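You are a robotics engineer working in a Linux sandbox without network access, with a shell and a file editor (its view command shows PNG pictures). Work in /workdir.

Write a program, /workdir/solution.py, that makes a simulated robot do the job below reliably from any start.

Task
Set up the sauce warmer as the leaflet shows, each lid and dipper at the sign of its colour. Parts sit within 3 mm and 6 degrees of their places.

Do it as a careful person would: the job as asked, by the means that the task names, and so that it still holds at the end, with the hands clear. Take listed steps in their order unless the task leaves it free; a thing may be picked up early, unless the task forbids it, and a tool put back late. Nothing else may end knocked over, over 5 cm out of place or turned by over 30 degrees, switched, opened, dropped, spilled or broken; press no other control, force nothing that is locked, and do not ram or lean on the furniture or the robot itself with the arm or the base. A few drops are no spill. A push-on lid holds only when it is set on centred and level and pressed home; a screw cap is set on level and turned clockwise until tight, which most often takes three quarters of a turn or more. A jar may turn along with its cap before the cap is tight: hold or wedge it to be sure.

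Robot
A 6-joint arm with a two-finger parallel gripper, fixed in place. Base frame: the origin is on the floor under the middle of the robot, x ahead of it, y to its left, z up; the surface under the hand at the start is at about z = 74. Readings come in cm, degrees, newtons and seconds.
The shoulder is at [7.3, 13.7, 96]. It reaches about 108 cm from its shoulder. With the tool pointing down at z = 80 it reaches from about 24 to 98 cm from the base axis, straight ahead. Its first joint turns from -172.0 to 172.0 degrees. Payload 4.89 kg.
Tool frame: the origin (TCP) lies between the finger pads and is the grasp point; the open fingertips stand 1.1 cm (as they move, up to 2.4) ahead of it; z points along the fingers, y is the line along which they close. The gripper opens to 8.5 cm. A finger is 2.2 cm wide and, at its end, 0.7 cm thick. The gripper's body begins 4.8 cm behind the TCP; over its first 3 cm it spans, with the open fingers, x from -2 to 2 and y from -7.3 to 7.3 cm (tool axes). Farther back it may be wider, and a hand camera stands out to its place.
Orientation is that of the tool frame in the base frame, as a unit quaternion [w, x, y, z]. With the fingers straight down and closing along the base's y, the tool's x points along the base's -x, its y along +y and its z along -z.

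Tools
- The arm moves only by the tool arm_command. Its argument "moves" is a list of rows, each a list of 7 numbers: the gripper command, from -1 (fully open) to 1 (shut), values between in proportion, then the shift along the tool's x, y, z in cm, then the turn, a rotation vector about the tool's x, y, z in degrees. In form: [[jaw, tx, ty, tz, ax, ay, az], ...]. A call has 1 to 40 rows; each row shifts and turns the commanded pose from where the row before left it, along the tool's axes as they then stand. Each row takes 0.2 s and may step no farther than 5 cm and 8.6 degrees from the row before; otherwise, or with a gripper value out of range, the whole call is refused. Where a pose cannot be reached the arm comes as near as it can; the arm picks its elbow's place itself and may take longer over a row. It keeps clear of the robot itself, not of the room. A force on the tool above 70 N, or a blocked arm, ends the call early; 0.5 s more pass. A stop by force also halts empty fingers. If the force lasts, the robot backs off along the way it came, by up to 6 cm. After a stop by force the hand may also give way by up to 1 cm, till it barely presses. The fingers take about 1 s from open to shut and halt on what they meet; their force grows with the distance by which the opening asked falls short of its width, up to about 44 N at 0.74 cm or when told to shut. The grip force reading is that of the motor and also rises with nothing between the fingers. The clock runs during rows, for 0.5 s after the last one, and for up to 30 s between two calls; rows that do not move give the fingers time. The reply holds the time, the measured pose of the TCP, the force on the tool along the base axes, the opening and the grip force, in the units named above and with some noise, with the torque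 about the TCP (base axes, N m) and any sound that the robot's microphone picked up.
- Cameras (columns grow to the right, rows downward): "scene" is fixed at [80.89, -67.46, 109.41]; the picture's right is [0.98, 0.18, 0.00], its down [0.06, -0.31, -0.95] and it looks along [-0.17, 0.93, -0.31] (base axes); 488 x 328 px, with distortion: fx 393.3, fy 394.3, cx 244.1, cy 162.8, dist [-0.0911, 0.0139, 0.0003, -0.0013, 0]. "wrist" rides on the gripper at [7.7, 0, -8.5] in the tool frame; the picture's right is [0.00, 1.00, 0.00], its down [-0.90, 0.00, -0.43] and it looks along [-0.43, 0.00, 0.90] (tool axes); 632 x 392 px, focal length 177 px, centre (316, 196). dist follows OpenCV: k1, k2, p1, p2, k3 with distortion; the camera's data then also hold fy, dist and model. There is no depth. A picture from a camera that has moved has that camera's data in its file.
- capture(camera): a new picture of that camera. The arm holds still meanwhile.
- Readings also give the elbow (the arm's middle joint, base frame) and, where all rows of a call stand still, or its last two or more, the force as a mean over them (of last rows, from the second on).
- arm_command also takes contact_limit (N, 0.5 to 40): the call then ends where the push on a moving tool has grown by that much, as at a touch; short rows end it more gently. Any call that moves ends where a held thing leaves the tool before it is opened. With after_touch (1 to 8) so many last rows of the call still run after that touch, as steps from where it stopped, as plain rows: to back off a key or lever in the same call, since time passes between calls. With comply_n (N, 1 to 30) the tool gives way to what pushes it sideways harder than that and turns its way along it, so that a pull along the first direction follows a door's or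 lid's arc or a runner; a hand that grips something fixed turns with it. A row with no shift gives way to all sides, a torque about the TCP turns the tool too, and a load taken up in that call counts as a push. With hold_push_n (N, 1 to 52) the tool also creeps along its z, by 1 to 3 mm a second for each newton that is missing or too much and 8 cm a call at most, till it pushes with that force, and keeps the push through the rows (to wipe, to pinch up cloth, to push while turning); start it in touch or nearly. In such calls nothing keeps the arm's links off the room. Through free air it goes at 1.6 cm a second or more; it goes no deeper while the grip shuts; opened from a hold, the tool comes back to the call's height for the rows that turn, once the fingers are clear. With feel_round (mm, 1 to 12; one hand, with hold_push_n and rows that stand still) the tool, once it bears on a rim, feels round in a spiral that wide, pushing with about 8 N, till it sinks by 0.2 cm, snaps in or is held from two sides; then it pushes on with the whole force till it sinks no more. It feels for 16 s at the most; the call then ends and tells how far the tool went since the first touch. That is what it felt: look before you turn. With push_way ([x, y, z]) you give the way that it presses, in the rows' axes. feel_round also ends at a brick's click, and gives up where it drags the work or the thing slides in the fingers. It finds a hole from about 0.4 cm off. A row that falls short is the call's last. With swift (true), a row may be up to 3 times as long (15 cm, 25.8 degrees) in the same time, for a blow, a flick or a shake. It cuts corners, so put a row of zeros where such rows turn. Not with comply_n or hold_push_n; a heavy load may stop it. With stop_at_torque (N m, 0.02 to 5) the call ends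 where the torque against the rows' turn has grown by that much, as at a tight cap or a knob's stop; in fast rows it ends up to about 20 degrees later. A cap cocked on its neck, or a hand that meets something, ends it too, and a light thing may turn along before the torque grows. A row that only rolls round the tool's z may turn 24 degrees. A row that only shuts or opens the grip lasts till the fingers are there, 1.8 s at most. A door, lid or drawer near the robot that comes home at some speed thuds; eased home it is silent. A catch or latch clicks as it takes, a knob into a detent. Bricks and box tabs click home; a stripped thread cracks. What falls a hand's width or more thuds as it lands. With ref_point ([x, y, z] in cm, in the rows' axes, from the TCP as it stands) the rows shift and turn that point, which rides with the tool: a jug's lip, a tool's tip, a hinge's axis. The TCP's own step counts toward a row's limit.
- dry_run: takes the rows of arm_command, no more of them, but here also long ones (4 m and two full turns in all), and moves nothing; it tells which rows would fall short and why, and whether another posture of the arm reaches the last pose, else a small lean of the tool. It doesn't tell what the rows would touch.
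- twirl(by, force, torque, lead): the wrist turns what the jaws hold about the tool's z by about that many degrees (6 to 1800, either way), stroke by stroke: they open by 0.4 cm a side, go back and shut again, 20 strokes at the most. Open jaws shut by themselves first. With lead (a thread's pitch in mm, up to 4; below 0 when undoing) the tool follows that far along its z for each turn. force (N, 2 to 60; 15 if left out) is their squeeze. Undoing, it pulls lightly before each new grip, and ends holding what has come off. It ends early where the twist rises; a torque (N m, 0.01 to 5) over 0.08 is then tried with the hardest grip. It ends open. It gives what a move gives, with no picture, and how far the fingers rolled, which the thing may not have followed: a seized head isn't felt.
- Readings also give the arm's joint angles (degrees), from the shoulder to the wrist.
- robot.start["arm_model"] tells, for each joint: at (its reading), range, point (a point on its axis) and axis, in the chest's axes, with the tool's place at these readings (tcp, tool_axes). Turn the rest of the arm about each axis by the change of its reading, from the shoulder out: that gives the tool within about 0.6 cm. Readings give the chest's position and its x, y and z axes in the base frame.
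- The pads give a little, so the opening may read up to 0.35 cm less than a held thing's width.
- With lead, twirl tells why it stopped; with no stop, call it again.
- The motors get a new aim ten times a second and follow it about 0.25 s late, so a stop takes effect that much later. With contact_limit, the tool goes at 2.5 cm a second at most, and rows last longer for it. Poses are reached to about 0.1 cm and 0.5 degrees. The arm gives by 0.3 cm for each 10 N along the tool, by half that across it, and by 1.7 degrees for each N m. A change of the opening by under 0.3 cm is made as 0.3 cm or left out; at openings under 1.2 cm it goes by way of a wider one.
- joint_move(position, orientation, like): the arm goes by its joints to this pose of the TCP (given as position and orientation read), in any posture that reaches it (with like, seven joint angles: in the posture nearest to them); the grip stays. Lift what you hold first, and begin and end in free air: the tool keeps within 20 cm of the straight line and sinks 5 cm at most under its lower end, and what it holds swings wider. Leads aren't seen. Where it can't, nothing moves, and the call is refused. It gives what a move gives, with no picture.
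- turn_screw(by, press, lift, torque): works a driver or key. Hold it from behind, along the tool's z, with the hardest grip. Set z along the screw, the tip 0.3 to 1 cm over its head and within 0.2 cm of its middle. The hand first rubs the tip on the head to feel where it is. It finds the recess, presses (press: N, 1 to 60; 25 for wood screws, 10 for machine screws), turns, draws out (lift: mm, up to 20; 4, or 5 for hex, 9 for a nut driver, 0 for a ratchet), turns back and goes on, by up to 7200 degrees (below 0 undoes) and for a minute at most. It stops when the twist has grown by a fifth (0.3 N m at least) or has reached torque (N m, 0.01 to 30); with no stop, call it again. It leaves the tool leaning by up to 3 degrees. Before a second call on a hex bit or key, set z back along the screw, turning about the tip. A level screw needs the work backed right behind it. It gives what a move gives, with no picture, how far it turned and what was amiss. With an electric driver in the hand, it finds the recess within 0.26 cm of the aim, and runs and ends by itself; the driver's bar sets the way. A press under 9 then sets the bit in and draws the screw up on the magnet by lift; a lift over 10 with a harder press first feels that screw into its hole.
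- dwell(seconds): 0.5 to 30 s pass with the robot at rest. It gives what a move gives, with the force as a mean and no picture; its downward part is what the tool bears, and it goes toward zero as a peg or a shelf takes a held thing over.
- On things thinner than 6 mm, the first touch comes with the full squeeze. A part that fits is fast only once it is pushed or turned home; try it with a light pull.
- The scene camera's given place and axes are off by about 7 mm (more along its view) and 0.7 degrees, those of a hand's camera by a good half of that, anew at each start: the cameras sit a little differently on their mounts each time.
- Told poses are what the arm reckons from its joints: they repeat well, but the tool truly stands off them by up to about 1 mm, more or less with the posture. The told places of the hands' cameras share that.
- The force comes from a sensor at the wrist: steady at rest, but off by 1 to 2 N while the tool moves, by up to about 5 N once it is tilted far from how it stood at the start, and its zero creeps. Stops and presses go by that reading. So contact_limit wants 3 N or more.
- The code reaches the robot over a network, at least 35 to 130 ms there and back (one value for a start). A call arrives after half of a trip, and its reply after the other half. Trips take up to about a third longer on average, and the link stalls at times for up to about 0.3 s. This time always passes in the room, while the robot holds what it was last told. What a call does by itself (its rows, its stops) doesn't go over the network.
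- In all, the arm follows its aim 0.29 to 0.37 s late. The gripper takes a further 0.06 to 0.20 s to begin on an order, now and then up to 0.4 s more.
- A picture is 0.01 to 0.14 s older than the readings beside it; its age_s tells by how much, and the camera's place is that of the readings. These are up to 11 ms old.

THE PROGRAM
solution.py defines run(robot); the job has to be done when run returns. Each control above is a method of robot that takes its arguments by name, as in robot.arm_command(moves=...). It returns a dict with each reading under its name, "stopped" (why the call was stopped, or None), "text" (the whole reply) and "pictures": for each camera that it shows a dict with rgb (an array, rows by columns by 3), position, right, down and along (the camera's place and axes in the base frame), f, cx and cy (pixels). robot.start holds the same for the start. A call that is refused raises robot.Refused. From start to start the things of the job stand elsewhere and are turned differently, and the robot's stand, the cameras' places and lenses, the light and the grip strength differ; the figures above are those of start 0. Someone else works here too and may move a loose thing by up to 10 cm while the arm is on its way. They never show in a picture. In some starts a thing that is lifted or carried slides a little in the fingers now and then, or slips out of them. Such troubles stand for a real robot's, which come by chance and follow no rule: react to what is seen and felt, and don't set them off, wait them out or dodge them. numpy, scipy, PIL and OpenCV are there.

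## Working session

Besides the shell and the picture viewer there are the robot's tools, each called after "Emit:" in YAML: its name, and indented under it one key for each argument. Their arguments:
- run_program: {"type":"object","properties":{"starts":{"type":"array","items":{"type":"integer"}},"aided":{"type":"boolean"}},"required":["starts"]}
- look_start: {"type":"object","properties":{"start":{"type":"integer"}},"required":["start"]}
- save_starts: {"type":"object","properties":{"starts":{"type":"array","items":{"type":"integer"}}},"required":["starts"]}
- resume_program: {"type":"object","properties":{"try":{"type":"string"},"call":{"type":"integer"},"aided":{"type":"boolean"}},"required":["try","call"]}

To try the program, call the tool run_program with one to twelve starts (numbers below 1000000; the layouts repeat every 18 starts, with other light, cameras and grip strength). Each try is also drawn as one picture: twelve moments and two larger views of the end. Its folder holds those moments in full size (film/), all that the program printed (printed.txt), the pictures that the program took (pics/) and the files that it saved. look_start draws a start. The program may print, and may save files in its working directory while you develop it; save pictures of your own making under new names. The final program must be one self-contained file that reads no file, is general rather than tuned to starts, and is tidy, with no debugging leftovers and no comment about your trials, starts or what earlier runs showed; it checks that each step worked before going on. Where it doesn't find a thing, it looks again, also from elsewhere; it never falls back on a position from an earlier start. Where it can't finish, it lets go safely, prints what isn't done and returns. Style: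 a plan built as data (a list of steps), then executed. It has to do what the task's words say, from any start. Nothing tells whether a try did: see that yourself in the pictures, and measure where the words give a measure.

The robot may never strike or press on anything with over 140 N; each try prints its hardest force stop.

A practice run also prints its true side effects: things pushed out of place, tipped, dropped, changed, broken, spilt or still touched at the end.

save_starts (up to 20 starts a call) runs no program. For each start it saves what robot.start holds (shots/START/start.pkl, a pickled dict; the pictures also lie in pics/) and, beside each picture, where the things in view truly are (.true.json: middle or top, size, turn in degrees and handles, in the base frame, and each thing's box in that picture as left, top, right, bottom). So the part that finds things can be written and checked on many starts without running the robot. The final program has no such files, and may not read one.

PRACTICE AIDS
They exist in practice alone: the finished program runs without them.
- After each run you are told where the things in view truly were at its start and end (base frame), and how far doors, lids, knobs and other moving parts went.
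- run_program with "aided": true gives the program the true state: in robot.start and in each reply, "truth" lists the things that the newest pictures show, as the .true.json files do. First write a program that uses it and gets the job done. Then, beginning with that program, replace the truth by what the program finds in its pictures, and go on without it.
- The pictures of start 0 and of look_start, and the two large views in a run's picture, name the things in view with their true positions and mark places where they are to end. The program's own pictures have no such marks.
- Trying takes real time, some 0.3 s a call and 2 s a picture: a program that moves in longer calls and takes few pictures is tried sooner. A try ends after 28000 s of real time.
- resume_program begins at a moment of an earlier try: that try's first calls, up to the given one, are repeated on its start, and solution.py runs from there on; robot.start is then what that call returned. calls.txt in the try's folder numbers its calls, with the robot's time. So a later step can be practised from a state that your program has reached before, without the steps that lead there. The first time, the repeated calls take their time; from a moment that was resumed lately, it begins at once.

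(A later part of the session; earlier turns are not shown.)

Emit:
run_program:
  starts: [0,1,2,5]

```text
start 0: the program ran to its end; ended at 682 s after 340 calls; force stops 0; side effects: none; picture: runs/027_start0/film.png
truly, at the start (base frame, cm): warmer base middle [50.9, 28.7, 77.0], turned 133.0 degrees; warming candle middle [40.5, 18.7, 76.1], turned -144.0 degrees; sauce pot middle [11.4, 48.7, 77.4], turned -52.0 degrees; yellow knob lid middle [82.7, -7.3, 76.3], turned -119.0 degrees; yellow dipper middle [92.0, 22.6, 75.9], turned -57.0 degrees; yellow dhal sign middle [62.8, -4.5, 77.2], turned -45.0 degrees; warming candle middle [56.8, -7.0, 75.7], turned -17.0 degrees; sauce pot middle [23.3, 52.1, 77.6], turned -45.0 degrees; green knob lid middle [91.2, 1.4, 76.3], turned 138.0 degrees; green dipper middle [70.9, 1.8, 82.0], turned -121.0 degrees; green chutney sign middle [66.7, -0.5, 77.2], turned -45.0 degrees; warming candle middle [42.3, 7.5, 75.7], turned 159.0 degrees; sauce pot middle [28.1, 61.9, 77.6], turned -147.0 degrees; red knob lid middle [72.8, -17.4, 76.3], turned 79.0 degrees; red dipper middle [77.2, 8.2, 82.0], turned 53.0 degrees; red sambal sign middle [56.4, 1.9, 77.2], turned -45.0 degrees
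truly, at the end (base frame, cm): warmer base middle [50.9, 28.7, 77.0], turned 133.0 degrees; sauce pot middle [33.5, 41.4, 77.6], turned -16.0 degrees; yellow knob lid middle [82.7, -7.3, 76.3], turned -119.0 degrees; yellow dipper middle [92.0, 22.6, 75.9], turned -57.0 degrees; yellow dhal sign middle [62.8, -4.5, 77.2], turned -45.0 degrees; warming candle middle [51.6, 29.4, 77.9], turned 40.0 degrees; sauce pot middle [57.7, 22.8, 83.0], turned -67.0 degrees; green knob lid middle [91.2, 1.4, 76.3], turned 138.0 degrees; green dipper middle [70.9, 1.8, 82.0], turned -121.0 degrees; green chutney sign middle [66.7, -0.5, 77.2], turned -45.0 degrees; warming candle middle [45.6, 36.0, 77.9], turned -142.0 degrees; sauce pot middle [51.7, 29.4, 83.0], turned -180.0 degrees; red knob lid middle [72.8, -17.4, 76.3], turned 79.0 degrees; red dipper middle [77.2, 8.2, 82.0], turned 53.0 degrees; red sambal sign middle [56.4, 1.9, 77.2], turned -45.0 degrees; end panel middle [61.2, 19.1, 81.4], turned -47.0 degrees
right pot: the arm was stopped on its way: stopped in row 14: the held thing left the tool; the commanded pose is now the measured one
right pot: no grasp is clear
right pot: the pot is not to be seen any more
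right pot: no grasp is clear
right pot: the pot is not to be seen any more
right pot: no grasp is clear
right pot: the pot is not to be seen any more

start 1: the program crashed; ended at 8 s after 14 calls; force stops 0; side effects: none; picture: runs/027_start1/film.png
truly, at the start (base frame, cm): warmer base middle [45.5, -23.5, 77.0], turned -90.0 degrees; warming candle middle [32.9, -21.4, 76.1], turned 179.0 degrees; sauce pot middle [27.0, 17.4, 77.6], turned 14.0 degrees; yellow knob lid middle [39.9, -65.7, 76.6], turned 138.0 degrees; yellow dipper middle [64.1, -53.0, 75.9], turned -90.0 degrees; yellow dhal sign middle [26.5, -52.5, 77.2], turned -90.0 degrees; warming candle middle [20.5, -7.5, 75.7], turned -27.0 degrees; sauce pot middle [38.4, 19.7, 77.6], turned -81.0 degrees; green knob lid middle [52.8, -65.7, 76.6], turned 45.0 degrees; green dipper middle [38.7, -49.5, 82.0], turned -6.0 degrees; green chutney sign middle [32.0, -52.5, 77.2], turned -90.0 degrees; warming candle middle [22.7, -35.2, 76.1], turned -114.0 degrees; sauce pot middle [54.9, 22.3, 77.2], turned 48.0 degrees; red knob lid middle [26.3, -68.8, 76.3], turned -72.0 degrees; red dipper middle [45.4, -52.5, 82.0], turned -90.0 degrees; red sambal sign middle [26.5, -43.5, 77.2], turned -90.0 degrees
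truly, at the end (base frame, cm): warmer base middle [45.5, -23.5, 77.0], turned -90.0 degrees; warming candle middle [32.9, -21.4, 76.1], turned 179.0 degrees; sauce pot middle [27.0, 17.4, 77.6], turned 14.0 degrees; yellow knob lid middle [39.9, -65.7, 76.6], turned 138.0 degrees; yellow dipper middle [64.1, -53.0, 75.9], turned -90.0 degrees; yellow dhal sign middle [26.5, -52.5, 77.2], turned -90.0 degrees; warming candle middle [20.5, -7.5, 75.7], turned -27.0 degrees; sauce pot middle [38.4, 19.7, 77.6], turned -81.0 degrees; green knob lid middle [52.8, -65.7, 76.6], turned 45.0 degrees; green dipper middle [38.7, -49.5, 82.0], turned -6.0 degrees; green chutney sign middle [32.0, -52.5, 77.2], turned -90.0 degrees; warming candle middle [22.7, -35.2, 76.1], turned -114.0 degrees; sauce pot middle [54.9, 22.3, 77.2], turned 48.0 degrees; red knob lid middle [26.3, -68.8, 76.3], turned -72.0 degrees; red dipper middle [45.4, -52.5, 82.0], turned -90.0 degrees; red sambal sign middle [26.5, -43.5, 77.2], turned -90.0 degrees
Traceback (most recent call last):
  File "solution.py", line 1791, in run
    try: _run(_Robot(robot, pickle.load(open('/workdir/' + _RES, 'rb'))['start'] if _RES else robot.start))
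         ~~~~^^^^^^^^^^^^^^^^^^^^^^^^^^^^^^^^^^^^^^^^^^^^^^^^^^^^^^^^^^^^^^^^^^^^^^^^^^^^^^^^^^^^^^^^^^^^^^
  File "solution.py", line 1679, in run
    worker.scout.find_all(collections.Counter(step.kind for step in plan))
    ~~~~~~~~~~~~~~~~~~~~~^^^^^^^^^^^^^^^^^^^^^^^^^^^^^^^^^^^^^^^^^^^^^^^^^
  File "solution.py", line 1718, in <lambda>
    f = getattr(cls, name); setattr(cls, name, lambda s, *a, **k: g(f, s, *a, **k))
                                                                  ~^^^^^^^^^^^^^^^
  File "solution.py", line 1782, in _
    r = f(s, w); LOG('board', s.world.board[:3, 3], round(heading(s.world.board), 1), 'mount', s.arm.mount.pose[:3, 3], spin_of(s.arm.mount.pose), 'base', s.base.pose[:3, 3], spin_of(spin(-heading(s.base.pose) * Z) @ s.base.pose)); return r
  File "solution.py", line 1362, in find_all
    high = self.find_board()
  File "solution.py", line 1318, in find_board
    travel(self.arm, world, tool_pose(moved(spin(bearing * Z), (48, 0, TABLE_HEIGHT + 48)), bearing))
    ~~~~~~^^^^^^^^^^^^^^^^^^^^^^^^^^^^^^^^^^^^^^^^^^^^^^^^^^^^^^^^^^^^^^^^^^^^^^^^^^^^^^^^^^^^^^^^^^^
  File "solution.py", line 1276, in travel
    raise Trouble("there is no clear route")
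<run_path>.Trouble: there is no clear route

start 2: the program ran to its end; ended at 921 s after 524 calls; force stops 0; side effects: none; picture: runs/027_start2/film.png
truly, at the start (base frame, cm): warmer base middle [61.6, 30.1, 77.0], turned -55.0 degrees; warming candle middle [44.1, 26.1, 76.1], turned -144.0 degrees; sauce pot middle [17.0, 44.3, 77.6], turned 23.0 degrees; yellow knob lid middle [85.8, -2.3, 76.6], turned -45.0 degrees; yellow dipper middle [89.4, 13.2, 82.0], turned 146.0 degrees; yellow dhal sign middle [70.0, -4.2, 77.2], turned -45.0 degrees; warming candle middle [46.1, 11.5, 75.7], turned 106.0 degrees; sauce pot middle [23.2, 55.0, 77.2], turned -45.0 degrees; green knob lid middle [97.2, 3.1, 76.6], turned -104.0 degrees; green dipper middle [79.8, 2.6, 82.0], turned -151.0 degrees; green chutney sign middle [73.9, -0.4, 77.2], turned -45.0 degrees; warming candle middle [65.6, -8.3, 75.7], turned 162.0 degrees; sauce pot middle [42.2, 62.6, 77.6], turned -165.0 degrees; red knob lid middle [79.3, -15.6, 76.6], turned 62.0 degrees; red dipper middle [80.2, 10.8, 82.0], turned -137.0 degrees; red sambal sign middle [63.6, 2.1, 77.2], turned -45.0 degrees
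truly, at the end (base frame, cm): warmer base middle [61.6, 30.1, 77.0], turned -55.0 degrees; sauce pot middle [60.9, 29.7, 83.0], turned -17.0 degrees; yellow knob lid middle [55.7, 37.0, 86.6], turned -10.0 degrees; yellow dipper middle [61.9, 41.3, 83.8], turned -55.0 degrees; yellow dhal sign middle [50.1, 33.1, 79.0], turned -56.0 degrees; sauce pot middle [66.1, 22.2, 83.0], turned -104.0 degrees; green knob lid middle [60.9, 29.7, 86.6], turned -84.0 degrees; green dipper middle [67.0, 34.0, 83.8], turned -55.0 degrees; green chutney sign middle [52.1, 23.4, 75.2], turned -55.0 degrees; sauce pot middle [55.6, 37.0, 83.0], turned 133.0 degrees; red knob lid middle [66.1, 22.2, 86.6], turned 97.0 degrees; red dipper middle [72.2, 26.5, 83.8], turned -55.0 degrees; red sambal sign middle [63.6, 2.1, 77.2], turned -45.0 degrees; end panel middle [52.8, 41.1, 81.4], turned -55.0 degrees; end panel middle [68.8, 18.1, 81.4], turned -55.0 degrees; pot rack middle [60.8, 29.6, 85.0], turned -55.0 degrees
middle pot: the arm was stopped on its way: stopped in row 7: the held thing left the tool; the commanded pose is now the measured one
green sign: not where it was: green sign
green sign: no grasp is clear
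green sign: no grasp is clear
green sign: no grasp is clear
green sign: no grasp is clear
green sign: no grasp is clear

start 5: the program ran to its end; ended at 1137 s after 604 calls; force stops 0; side effects: none; picture: runs/027_start5/film.png
truly, at the start (base frame, cm): warmer base middle [57.4, 21.2, 77.0], turned -46.0 degrees; warming candle middle [58.0, 1.1, 76.1], turned 6.0 degrees; sauce pot middle [10.2, 39.1, 77.2], turned 64.0 degrees; yellow knob lid middle [77.7, -14.3, 76.6], turned -112.0 degrees; yellow dipper middle [84.5, 8.2, 82.0], turned 47.0 degrees; yellow dhal sign middle [64.1, -12.8, 77.2], turned -46.0 degrees; warming candle middle [42.5, 16.5, 76.1], turned -145.0 degrees; sauce pot middle [26.1, 41.9, 77.6], turned 131.0 degrees; green knob lid middle [93.4, -3.8, 76.6], turned 12.0 degrees; green dipper middle [72.4, -4.7, 82.0], turned -46.0 degrees; green chutney sign middle [68.0, -9.0, 77.2], turned -46.0 degrees; warming candle middle [30.4, 13.8, 75.8], turned 105.0 degrees; sauce pot middle [30.4, 54.4, 77.6], turned 127.0 degrees; red knob lid middle [67.9, -22.5, 76.6], turned 174.0 degrees; red dipper middle [79.6, -0.6, 82.0], turned -34.0 degrees; red sambal sign middle [57.8, -6.4, 77.2], turned -46.0 degrees
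truly, at the end (base frame, cm): warmer base middle [57.4, 21.2, 77.0], turned -46.0 degrees; warming candle middle [56.8, 20.6, 77.9], turned 37.0 degrees; sauce pot middle [63.1, 14.1, 83.0], turned -1.0 degrees; yellow knob lid middle [50.5, 26.9, 86.6], turned -66.0 degrees; yellow dipper middle [55.8, 32.3, 83.8], turned -46.0 degrees; yellow dhal sign middle [69.5, 27.8, 75.2], turned 50.0 degrees; sauce pot middle [57.0, 20.5, 83.0], turned 96.0 degrees; green knob lid middle [57.0, 20.5, 86.6], turned 32.0 degrees; green dipper middle [62.2, 25.9, 83.8], turned -45.0 degrees; green chutney sign middle [68.0, -9.0, 77.2], turned -46.0 degrees; warming candle middle [63.0, 14.0, 77.9], turned 149.0 degrees; sauce pot middle [50.6, 26.9, 83.0], turned 103.0 degrees; red knob lid middle [63.2, 14.1, 86.6], turned -156.0 degrees; red dipper middle [68.5, 19.4, 83.8], turned -45.0 degrees; red sambal sign middle [57.8, -6.4, 77.2], turned -46.0 degrees; end panel middle [47.0, 30.6, 81.4], turned -46.0 degrees
yellow sign: not where it was: base
yellow sign: not where it was: base
yellow sign: it slipped out of the fingers
yellow sign: no grasp is clear
yellow sign: no grasp is clear
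yellow sign: no grasp is clear
yellow sign: no grasp is clear
```

```bash
cd /workdir; wc -l src/*.py; ls runs | tail -20; cat build.sh lg.sh
```

```text
  236 src/a_geometry.py
  249 src/b_parts.py
   44 src/c_gripper.py
  152 src/d_vision.py
  224 src/e_search.py
  124 src/f_arm.py
  241 src/g_world.py
  157 src/h_scout.py
  218 src/m_worker.py
   29 src/p_plan.py
   10 src/r_run.py
   28 src/t_survey.py
  111 src/x_debug.py
   19 src/y_exp.py
 1842 total
013_start2
014_start2
015_start2
015_start4
016_start2
016_start4
017_start4
018_start4
019_start4
020_start4
021_start4
022_start4
023_start4
024_start4
025_start4
026_start4
027_start0
027_start1
027_start2
027_start5
#!/bin/bash
# build.sh [extra files]: concatenates src/[a-s]_*.py and the extras into solution.py
cd /workdir; cat src/[a-s]_*.py "$@" > solution.py; python3 -m py_compile solution.py && wc -l solution.py
#!/bin/bash
# lg.sh RUNPREFIX [from] [to]: compact log
f=$(ls -d /workdir/runs/$1* | head -1)/log.txt
awk -v a=${2:-0} -v b=${3:-99999} '{n=substr($1,2)+0; if ($1!~/^\[/ || (n>=a && n<=b)) print}' $f | sed -e 's/  */ /g' -e 's/-0\. /0 /g' -e 's/\b0\. /0 /g' -e 's/\[ /[/g' -e 's/ \]/]/g' -e 's/\b0\.\([0-9]\)/.\1/g' -e "s/, 'push_way[^}]*//" -e 's/; the commanded pose[^|]*//' | cut -c1-${W:-170}
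```

```bash
cd /workdir; cat src/a_*.py src/b_*.py src/c_*.py
```

```text
"""Sets up the sauce warmer as its leaflet shows.

Every part is found by fitting a model of its edges to pictures of the hand camera. A grasp is
chosen that is clear of all other things both where the part lies and where it goes. The part is
looked at again in the hand, lowered into its seat by touch, and checked there.

Units are cm, degrees and newtons. A pose is a 4 x 4 matrix, in the robot's base frame unless
its name or comment says otherwise.
"""
import collections
import contextlib
import dataclasses
import functools
import itertools
from dataclasses import dataclass, field

import cv2
import numpy as np
from scipy import ndimage
from scipy.spatial.transform import Rotation


# ---------------------------------------------------------------------------------- geometry

X, Y, Z = np.eye(3)


def shift(*offset):
    pose = np.eye(4)
    pose[:3, 3] = np.ravel(offset)
    return pose


def spin(vector):
    """The turn about a vector by its length in degrees."""
    pose = np.eye(4)
    pose[:3, :3] = cv2.Rodrigues(np.radians(np.asarray(vector, float)))[0]
    return pose


def spin_of(pose):
    return Rotation.from_matrix(pose[:3, :3]).as_rotvec(degrees=True)


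def inverse(pose):
    return np.linalg.inv(pose)


def moved(pose, points):
    return np.asarray(points) @ pose[:3, :3].T + pose[:3, 3]


def norm(vectors):
    return np.linalg.norm(vectors, axis=-1)


def unit(vectors):
    return vectors / np.maximum(norm(vectors), 1e-9)[..., None]


def cross(a, b):
    """The cross product of two single vectors (much quicker than numpy's for these)."""
    return np.array([a[1] * b[2] - a[2] * b[1], a[2] * b[0] - a[0] * b[2], a[0] * b[1] - a[1] * b[0]])


def angle_between(a, b):
    return np.degrees(np.arccos(np.clip(unit(a) @ unit(b), -1, 1)))


def swing(a, b):
    """The shortest turn that takes direction a to direction b, as a vector."""
    return unit(cross(a, b)) * angle_between(a, b)


def nudged(pose, offset=(0, 0, 0), turn=(0, 0, 0), about=None):
    """The pose turned about a point (its own origin if none) and shifted, along the base axes."""
    about = pose[:3, 3] if about is None else about
    return shift(about + offset) @ spin(turn) @ shift(-about) @ pose


def heading(pose):
    return np.degrees(np.arctan2(pose[1, 0], pose[0, 0]))


def wrapped(degrees):
    return (degrees + 180) % 360 - 180


def gap(pose, goal):
    """How far two poses lie apart, in cm and in degrees."""
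    return norm(pose[:3, 3] - goal[:3, 3]), norm(spin_of(inverse(pose) @ goal))


def spaced(a, b, step):
    """Points about one step apart along a line, without its ends."""
    a, b = np.asarray(a, float), np.asarray(b, float)
    count = max(1, round(float(norm(b - a)) / step))
    return a + np.outer((np.arange(count) + 0.5) / count, b - a)


def ring(count):
    """Level directions, evenly spread."""
    angles = np.linspace(0, 2 * np.pi, count, endpoint=False)
    return np.c_[np.cos(angles), np.sin(angles), 0 * angles]


class Shape:
    """Boxes and upright cylinders with cuts through them, and the edges and colours they show."""

    def __init__(self, step=0.35):
        self.step = step
        self.solids, self.cuts = [], []     # rows of: middle, half size, whether round
        self.drums = []                     # round walls, whose outline moves with the view
        self.points, self.tangents = np.zeros((0, 3)), np.zeros((0, 3))
        self.facing = np.zeros((0, 3))      # the side from which alone an edge shows, if any
        self.patches = {}                   # colour: points on the surface

    def edge(self, points, tangents, facing):
        self.points = np.vstack([self.points, points])
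        self.tangents = np.vstack([self.tangents, np.broadcast_to(tangents, points.shape)])
        self.facing = np.vstack([self.facing, np.broadcast_to(facing, points.shape)])

    def line(self, *corners, facing=0):
        for a, b in itertools.pairwise(np.array(corners, float)):
            self.edge(spaced(a, b, self.step), unit(b - a), facing)

    def rectangle(self, x, y, length, width, z, facing=0):
        self.line(*[(x + i * length / 2, y + j * width / 2, z)
                    for i, j in ((1, 1), (-1, 1), (-1, -1), (1, -1), (1, 1))], facing=facing)

    def circle(self, x, y, radius, z, facing=0):
        out = ring(4 * round(1.6 * radius / self.step))
        self.edge(out * radius + (x, y, z), np.cross(Z, out), facing)

    def box(self, x, y, length, width, low, high, edges="", cut=False):
        (self.cuts if cut else self.solids).append(
            (x, y, (low + high) / 2, length / 2, width / 2, (high - low) / 2 + 0.01 * cut, 0))
        for z, facing in self.levels(low, high, edges):
            self.rectangle(x, y, length, width, z, facing)
        if "side" in edges:
            for i, j in itertools.product((-length / 2, length / 2), (-width / 2, width / 2)):
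                self.line((x + i, y + j, low), (x + i, y + j, high))

    def cylinder(self, x, y, radius, low, high, edges="", cut=False):
        (self.cuts if cut else self.solids).append(
            (x, y, (low + high) / 2, radius, radius, (high - low) / 2 + 0.01 * cut, 1))
        for z, facing in self.levels(low, high, edges):
            self.circle(x, y, radius, z, facing)
        if "side" in edges:
            self.drums.append((spaced((x, y, low), (x, y, high), self.step), radius))

    @staticmethod
    def levels(low, high, edges):
        """A sheet shows only the outline of the face that is turned to the eye."""
        named = {"top": [(high, 0)], "foot": [(low, 0)], "sheet": [(high, Z), (low, -Z)]}
        return [level for name in edges.split() for level in named.get(name, [])]

    def paint(self, colour, points):
        self.patches[colour] = np.vstack([self.patches.get(colour, np.zeros((0, 3))), points])

    def edges_from(self, eye):
        """Points and tangents of all edges, hidden or not, for an eye in the shape's frame."""
        shown = ((eye - self.points) * self.facing).sum(1) >= 0
        points, tangents = [self.points[shown]], [self.tangents[shown]]
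        for axis, radius in self.drums:
            to_eye = (eye - axis[0]) * (1, 1, 0)
            cos = radius / max(norm(to_eye), 1e-6)
            if cos < 0.9:
                for side in (-1, 1):
                    out = cos * unit(to_eye) + side * np.sqrt(1 - cos ** 2) * np.cross(Z, unit(to_eye))
                    points.append(axis + radius * out)
                    tangents.append(np.tile(Z, (len(axis), 1)))
        return np.vstack(points), np.vstack(tangents)

    @staticmethod
    def crossings(bodies, starts, ways):
        """How far along each ray it enters and leaves each body."""
        bodies = np.array(bodies)
        at, ways = starts[:, None] - bodies[:, :3], np.where(abs(ways) < 1e-7, 1e-7, ways)[:, None]
        half, is_round = bodies[:, 3:6] * np.sign(ways), bodies[:, 6] > 0
        near, far = (-half - at) / ways, (half - at) / ways
        enter, leave = near.max(-1), far.min(-1)
        a, b = (ways[..., :2] ** 2).sum(-1), (at * ways)[..., :2].sum(-1)
        root = np.sqrt(np.maximum(b * b - a * ((at[..., :2] ** 2).sum(-1) - bodies[:, 3] ** 2), 0))
        return (np.where(is_round, np.maximum(enter, (-b - root) / a), enter),
                np.where(is_round, np.minimum(leave, (-b + root) / a), leave))

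    def hides(self, points, eye):
        """Which points the shape hides from an eye, all in the shape's frame."""
        ways = unit(eye - points)
        enter, leave = self.crossings(self.solids, points, ways)
        enter = np.maximum(enter, 0)
        blocked = (leave - enter > 0.06) & (enter < norm(eye - points)[:, None])
        if self.cuts:
            cut_in, cut_out = self.crossings(self.cuts, points, ways)
            blocked &= ~((cut_in[:, None] < enter[..., None] + 0.05)
                         & (cut_out[:, None] > leave[..., None] - 0.05)).any(-1)
        return blocked.any(-1)

    def distance(self, points):
        """How far points in the shape's frame lie outside it (negative inside)."""
        def nearest(bodies, bore):
            bodies = np.array(bodies)
            at, is_round = points[:, None] - bodies[:, :3], bodies[:, 6] > 0
            x, y, z = np.moveaxis(abs(at) - bodies[:, 3:6], -1, 0)
            x = np.where(is_round, np.hypot(at[..., 0], at[..., 1]) - bodies[:, 3], x)
            over = np.stack([x, np.where(is_round, -np.inf, y), z - bore * is_round])
            return (np.sqrt((np.maximum(over, 0) ** 2).sum(0)) + np.minimum(over.max(0), 0)).min(1)
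        outside = nearest(self.solids, 0)
        return np.maximum(outside, -nearest(self.cuts, 2.0)) if self.cuts else outside

    def outline(self):
        """Points along the rims of all its solids, about 1 cm apart."""
        rims = Shape(step=1.0)
        for x, y, z, a, b, c, is_round in self.solids:
            if is_round:
                rims.cylinder(x, y, a, z - c, z + c, "top foot")
            else:
                rims.box(x, y, 2 * a, 2 * b, z - c, z + c, "top side foot")
        return rims.points

    def bounds(self):
        solids = np.array(self.solids)
        return (solids[:, :3] - solids[:, 3:6]).min(0), (solids[:, :3] + solids[:, 3:6]).max(0)

    def middle(self):
        return np.mean(self.bounds, axis=0)

    def radius(self):
        return norm(self.bounds[1] - self.middle)


# ------------------------------------------------------------------------------------- parts
# A shape's origin is the middle of its foot. The base's x runs along it, its signs are at -y.

TABLE_HEIGHT = 74.0
BOARD_SIZE = np.array([88.0, 34.0])
BOARD_THICKNESS = 1.0
COLOURS = ("red", "green", "yellow")
PITCH = 9.0                                  # between the three places of the warmer
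DECK = 1.8                                   # height of the base's deck
CANDLE_Y, DIPPER_Y, SIGN_Y = -1.0, 6.4, -7.84
PANEL_X, PANEL_HEIGHT = 14.0, 8.0
PLATE_THICKNESS, RIM_THICKNESS, POT_HEIGHT, LID_PLUG = 0.5, 0.3, 5.2, 0.5


def either_way(*values):
    return sorted({sign * value for value in values for sign in (-1, 1)})


def board_shape():
    shape = Shape(step=1.5)
    shape.box(0, 0, *BOARD_SIZE, -BOARD_THICKNESS, 0, "top")
    shape.paint("wood", [(x, y, 0) for x in range(-43, 44, 2) for y in range(-16, 17, 4)])
    shape.paint("grey", [(x, y, 0) for x in range(-48, 49, 2) for y in range(-18, 19, 4)
                         if abs(x) > 44 or abs(y) > 17])
    return shape


def leaflet_shape():
    shape = Shape(step=0.7)
    shape.box(0, 14.85, 42.0, 29.7, -0.3, 0, "top")
    shape.paint("white", [(x, y, 0) for x in np.linspace(-20, 20, 21) for y in (0.5, 1.5)]
                + [(x, y, 0) for x in either_way(17, 19, 20.5) for y in (3, 5, 7)])
    return shape


def base_shape():
    shape = Shape(step=0.5)
    shape.box(0, 0, 29.87, 17.47, 0, DECK, "top")
    for x in (-PITCH, 0, PITCH):
        for y, inner, top in ((CANDLE_Y, 2.29, 2.4), (DIPPER_Y, 1.89, 2.95)):
            shape.cylinder(x, y, inner + 0.3, DECK, top, "top foot")
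            shape.cylinder(x, y, inner, DECK, top, "foot", cut=True)
            shape.circle(x, y, inner, top - 0.09)
        shape.box(x, SIGN_Y, 5.92, 1.21, DECK, 2.96, "top side foot")
        shape.box(x, SIGN_Y, 5.34, 0.6, DECK, 2.96, cut=True)
        shape.rectangle(x, SIGN_Y, 5.32, 0.57, 2.8)
    for x in (-PANEL_X, PANEL_X):
        shape.box(x, CANDLE_Y, 1.19, 9.68, DECK, 3.97, "top side foot")
        shape.box(x, CANDLE_Y, 0.64, 9.16, DECK, 3.97, cut=True)
        shape.rectangle(x, CANDLE_Y, 0.62, 9.14, 3.8)
    shape.paint("grey", [(x, y, DECK) for x in (-13, -4.5, 4.5, 13) for y in (-6.5, -3, 2, 5, 8)])
    return shape


def candle_shape():
    shape = Shape(step=0.25)
    shape.cylinder(0, 0, 2.19, 0, 2.18, "top side foot")
    shape.circle(0, 0, 2.0, 2.18)
    shape.paint("white", np.vstack([ring(8) * 1.6, ring(4) * 0.7]) + (0, 0, 2.17))
    return shape


def panel_shape(faces=True):
    """Without its faces, only its corners: all that tells its pose when it is seen edge on."""
    shape = Shape(step=0.3)
    shape.box(0, 0, 0.47, 8.94, 0, PANEL_HEIGHT - 0.02)
    shape.box(0, 0, 0.47, 3.96, PANEL_HEIGHT - 0.02, 8.95)
    shape.box(0, 0, 0.47, 3.44, 8.95, 9.19)
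    corners = [(4.47, 0), (4.47, 7.98), (1.98, 7.98), (1.72, 9.19)]
    corners += [(-y, z) for y, z in corners[::-1]]
    for y, z in corners:
        shape.edge(np.array([(x, y, z) for x in (-0.1, 0, 0.1)]), X, 0)
    for side in (-1, 1) if faces else ():
        x = 0.23 * side
        shape.line(*[(x, y, z) for y, z in corners + corners[:1]])
        for y in either_way(0.8, 2.4):
            shape.line((x, y - 0.19, 2.84), (x, y - 0.19, 6.34), (x, y + 0.19, 6.34),
                       (x, y + 0.19, 2.84), (x, y - 0.19, 2.84), facing=side * X)
    shape.paint("grey", [(0, y, 8.0) for y in either_way(2.6, 3.3, 4)] + [(0, y, 9.1) for y in (-1.3, 0, 1.3)])
    return shape


def plate_shape():
    shape = Shape(step=0.45)
    shape.box(0, 0, 30.46, 9.43, 0, PLATE_THICKNESS, "sheet")
    for x in (-PITCH, 0, PITCH):
        shape.cylinder(x, 0, 3.7, 0, PLATE_THICKNESS, "sheet", cut=True)
    for x in (-PANEL_X, PANEL_X):
        shape.box(x, 0, 0.65, 4.19, 0, PLATE_THICKNESS, "sheet", cut=True)
    shape.paint("grey", [(x, y, PLATE_THICKNESS) for x in (-13, -4.5, 4.5, 13) for y in (-3.5, 3.5)])
    return shape


def pot_shape():
    shape = Shape(step=0.3)
    shape.cylinder(0, 0, 4.17, POT_HEIGHT - RIM_THICKNESS, POT_HEIGHT - 0.02, "sheet")
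    shape.cylinder(0, 0, 3.58, 0, POT_HEIGHT - RIM_THICKNESS, "side")
    shape.cylinder(0, 0, 3.43, 0.15, POT_HEIGHT - 0.02, "top foot", cut=True)
    shape.circle(0, 0, 3.58, 0, facing=-Z)
    shape.paint("grey", np.vstack([ring(12) * 3.8, ring(4) * 2]) + (0, 0, POT_HEIGHT - 0.05))
    return shape


def lid_shape(colour):
    shape = Shape(step=0.25)
    shape.cylinder(0, 0, 3.25, 0, LID_PLUG)
    shape.cylinder(0, 0, 4.1, LID_PLUG, 0.8, "sheet")
    shape.cylinder(0, 0, 1.06, 0.8, 3.1, "top side foot")
    shape.paint(colour, [(x, y, z) for x, y, _ in ring(4) * 0.6 for z in (1.5, 2.7)])
    shape.paint("grey", ring(12) * 3.5 + (0, 0, 0.8))
    return shape


def dipper_shape(colour):
    """The stem stands on the cup's +y side."""
    shape = Shape(step=0.25)
    shape.cylinder(0, 0, 1.78, 0, 3.0, "top side")
    shape.cylinder(0, 0, 1.62, 0.15, 3.0, cut=True)
    shape.circle(0, 0, 1.78, 0, facing=-Z)
    shape.box(0, 1.5, 0.98, 0.22, 3.05, 10.0, "side")
    shape.box(0, 1.5, 1.48, 1.06, 10.08, 13.92, "top side foot")
    shape.paint(colour, [(x, 1.5, z) for x in (-0.35, 0.35) for z in (10.7, 11.6, 12.5, 13.4)])
    return shape


def sign_shape(colour):
    shape = Shape(step=0.25)
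    shape.box(0, 0, 5.14, 0.47, 0, 4.38, "top side foot")
    shape.paint(colour, [(x, 0, z) for x in (-2.2, -1.1, 0, 1.1, 2.2) for z in (3.5, 4.0)])
    return shape


def blocks(*boxes):
    shape = Shape()
    for box in boxes:
        shape.box(*box)
    return shape


def table_shape():
    """The board, the table under it and the wall behind it, in the board's frame."""
    return blocks((0, 0, *BOARD_SIZE, -BOARD_THICKNESS, 0), (0, 20, 146, 79, -5, -BOARD_THICKNESS),
                  (0, 62, 200, 8, -5, 80))


@dataclass(frozen=True, eq=False)
class Grasp:
    """A way to hold a part: the tool's pose in the part's frame."""
    tool: np.ndarray
    width: float
    cost: float
    sidle: float = 0.0              # the fingers come in from this far along the tool's x
    wedging: tuple = ()             # the tool's poses from closing the fingers on, if it then leans over

    @property
    def first(self):
        """The tool's pose in which the fingers close."""
        return self.wedging[0] if self.wedging else self.tool

    @property
    def opening(self):
        return min(self.width + (0.95 if self.wedging else 1.2), FULL_OPENING)


def grasps(points, closings, width, leans, depths, cost=0.0, sidles=(0.0,)):
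    """Grasps from above, leaning about the closing line, with the tips some depth past a point."""
    result = []
    for point, closing, lean, sidle in itertools.product(points, closings, leans, sidles):
        axes = np.eye(4)
        axes[:3, :3] = np.c_[cross(Z, closing), closing, -Z]
        result += [Grasp(shift(point) @ axes @ spin(lean * Y) @ shift(0, 0, depth - fingertip(width)),
                         width, cost + abs(lean) / 50 + 0.7 * rank, sidle)
                   for rank, depth in enumerate(depths)]
    return result


def wedge_grasps():
    """The plate is too wide for the fingers, and too heavy to stay level when pinched off its middle.

    So a bridge between its holes is pinched and raised and, while the far end still rests, the hand
    leans over until one finger is under the bridge and the other on top.
    """
    result = []
    for side in (-1, 1):
        bridge = np.array([side * PITCH / 2, 0, PLATE_THICKNESS / 2])
        for grasp in grasps([bridge], (X, -X), 1.45, [0], (1.35,)):
            *path, tool = [nudged(shift(-0.5 * Z) @ grasp.tool, lift * Z, -lean * side * Y, bridge)
                           for lift, lean in ((2.0, 13), (2.7, 26), (2.7, 55), (0, 43))]
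            result.append(Grasp(tool, grasp.width, grasp.cost, wedging=(grasp.tool, *path)))
    return result


@dataclass(frozen=True, eq=False)
class Kind:
    name: str
    shape: Shape
    symmetry: int           # so many turns about its z leave it the same; 0 if it is round
    rests: tuple            # how it may stand: (turn, height of its lowest point over the board)
    tumbles: tuple = ()     # the turns in which it may lie after a fall
    grasps: tuple = ()
    stand: Shape = None     # what holds it up at the start
    entry: float = 0.0      # how deep it goes into its seat
    drop: float = 0.0       # how far over its seat the fingers have to let it go
    in_hand: Shape = None   # what shows of it in the fingers, if that is not its shape

    def equivalents(self, pose):
        """The poses that are the same as one, for all that shows."""
        return [pose @ spin(turn * Z) for turn in range(0, 360, 360 // (self.symmetry or 24))]


def make_kinds():
    on_board, on_table = (0 * X, 0.0), (0 * X, -BOARD_THICKNESS)

    def anywhere(tilt):
        return on_board, on_table, (tilt * X, -BOARD_THICKNESS)
    rolled = [spin_of(spin((94.5 + 6.5 * np.cos(np.radians(roll))) * X) @ spin(roll * Z))
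              for roll in range(0, 360, 40)]
    both_x, both_y = (X, -X), (Y, -Y)
    kinds = [
        Kind("leaflet", leaflet_shape(), 1, ((60 * X, -0.7),), stand=blocks((0, 14, 41.6, 27, -15, -0.3))),
        Kind("base", base_shape(), 1, (on_board,)),
        Kind("plate", plate_shape(), 2, ((0 * X, 1.5),), (0 * X,), wedge_grasps(),
             blocks(*[(x, 0, 0.6, 11, -1.5, 0) for x in either_way(PITCH / 2)]), entry=1.2),
        Kind("pot", pot_shape(), 0, anywhere(15), (180 * X, 97 * X),
             grasps([(0, 0, 5.05)], [Y], 8.3, either_way(0, 12, 24), (0.8,), sidles=(-3, 3)),
             entry=4.9, drop=0.9),
        Kind("candle", candle_shape(), 0, anywhere(19), (180 * X, 90 * X),
             grasps([(0, 0, 1.75)], [Y], 4.38, either_way(0, 12, 24, 36, 48, 60), (0.8, 0.45)), entry=0.6),
        *(Kind(f"{colour} lid", lid_shape(colour), 0, anywhere(15), (141 * X, 180 * X),
               grasps([(0, 0, 2.4)], [Y], 2.2, either_way(0, 12, 24, 36, 48), (1.15, 0.7)), entry=0.5)
          for colour in COLOURS),
        *(Kind(f"{colour} sign", sign_shape(colour), 2, (on_board,), (90 * X,),
               grasps([(0, 0, 3.4)], both_x, 5.2, either_way(0, 12, 24, 36, 48), (1.4, 0.9)),
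               blocks((0, 0, 6.1, 1.3, 0, 1.25)), entry=1.2)
          for colour in COLOURS),
        *(Kind(f"{colour} dipper", dipper_shape(colour), 1, (on_board, on_table), rolled,
               grasps([(0, 1.5, 12.2)], both_y, 1.2, either_way(0, 15, 30, 45, 60), (1.5,))
               + grasps([(0, 1.5, 12.2)], both_x, 1.6, either_way(0, 15, 30, 45, 60), (1.5,))
               + grasps([(0, 0, 1.8)], ring(12), 3.6, either_way(60, 75, 90, 105, 120), (0.9,), cost=1),
               entry=1.2)
          for colour in COLOURS),
        Kind("panel", panel_shape(), 2, (on_board,), (90 * Y,),
             grasps([(0, 0, 8.0)], both_x, 0.5, either_way(0, 15, 30, 45), (1.5,))
             + grasps([(0, y, 7.0) for y in either_way(2.8)], both_x, 0.5, either_way(0, 15, 30, 45), (1.5,),
                      cost=1),
             blocks((0, 0, 1.3, 9.9, 0, 1.6)), entry=2.2, in_hand=panel_shape(faces=False))]
    return {kind.name: kind for kind in kinds}


# ----------------------------------------------------------------------------------- gripper

FULL_OPENING = 8.5
CAMERA_IN_TOOL = shift(7.65, 0, -8.6) @ spin(-25.46 * Y) @ spin(90 * Z)


def fingertip(opening):
    """How far ahead of the TCP the fingertips stand."""
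    return np.sqrt(5.715 ** 2 - (opening / 2 - 0.6) ** 2) - 3.265


def finger_blocks(opening):
    """The fingers, their links and the palm as convex blocks: (outline in y and z, half of x)."""
    y, z = opening / 2, fingertip(opening)
    elbow = (6.4 + 0.17 * y, -6.0 - 0.7 * y)
    right = [([(y, z), (y + 0.75, z), (y + 0.75, z - 3.8), (y, z - 3.8)], 1.1),
             ([(y + 0.7, z - 0.6), (y + 1.4, z - 0.8), (y + 1.45, z - 4.4), (y + 0.7, z - 4.4)], 1.0),
             ([(y + 0.1, z - 3.9), (y + 1.5, z - 3.8), (y + 1.5, z - 5.0), (1.9, -8.6), (0.6, -7.8),
               (y + 0.1, z - 4.6)], 1.95),
             ([(y + 1.4, z - 4.2), (y + 3.0, z - 4.2), (y + 3.45, z - 4.8), elbow,
               (elbow[0] - 0.6, elbow[1] - 1.2), (3.0, -9.8), (y + 1.4, z - 5.4)], 1.4)]
    left = [([(-a, b) for a, b in outline], half) for outline, half in right]
    palm = [(1.6, -4.9), (3.0, -6.0), (4.3, -9.0), (3.8, -10.5)]
    return right + left + [(palm + [(-a, b) for a, b in palm[::-1]], 1.9)]


@functools.cache
def hand_balls(opening):
    """Small balls all over the gripper, its camera and the wrist: rows of x, y, z and radius."""
    balls = []
    for outline, half in finger_blocks(opening):
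        fine = half < 1.2
        step, radius = (0.55, 0.0) if fine else (1.2, 0.2)
        rim = np.vstack([np.vstack([a, spaced(a, b, step)])
                         for a, b in itertools.pairwise(outline + outline[:1])])
        sides = np.linspace(-half, half, 3)
        balls += [(x, y, z, radius) for x in sides for y, z in rim]
        balls += [(x, *np.mean(outline, axis=0), radius) for x in sides]
    balls += [(0, 0, z, 4.0) for z in (-14, -17, -20)] + [(x, y, -11, 0.8) for x, y, _ in 3.2 * ring(12)]
    balls += [(-4.3, y, z, 1.3) for y in (-0.9, 0.9) for z in (-9.6, -11.4)]
    balls += [(8.4, 0, -10.2, 2.1), (6.5, 0, -11.5, 1.5), (4.5, 0, -12.5, 1.5)]
    return np.array(balls)
```

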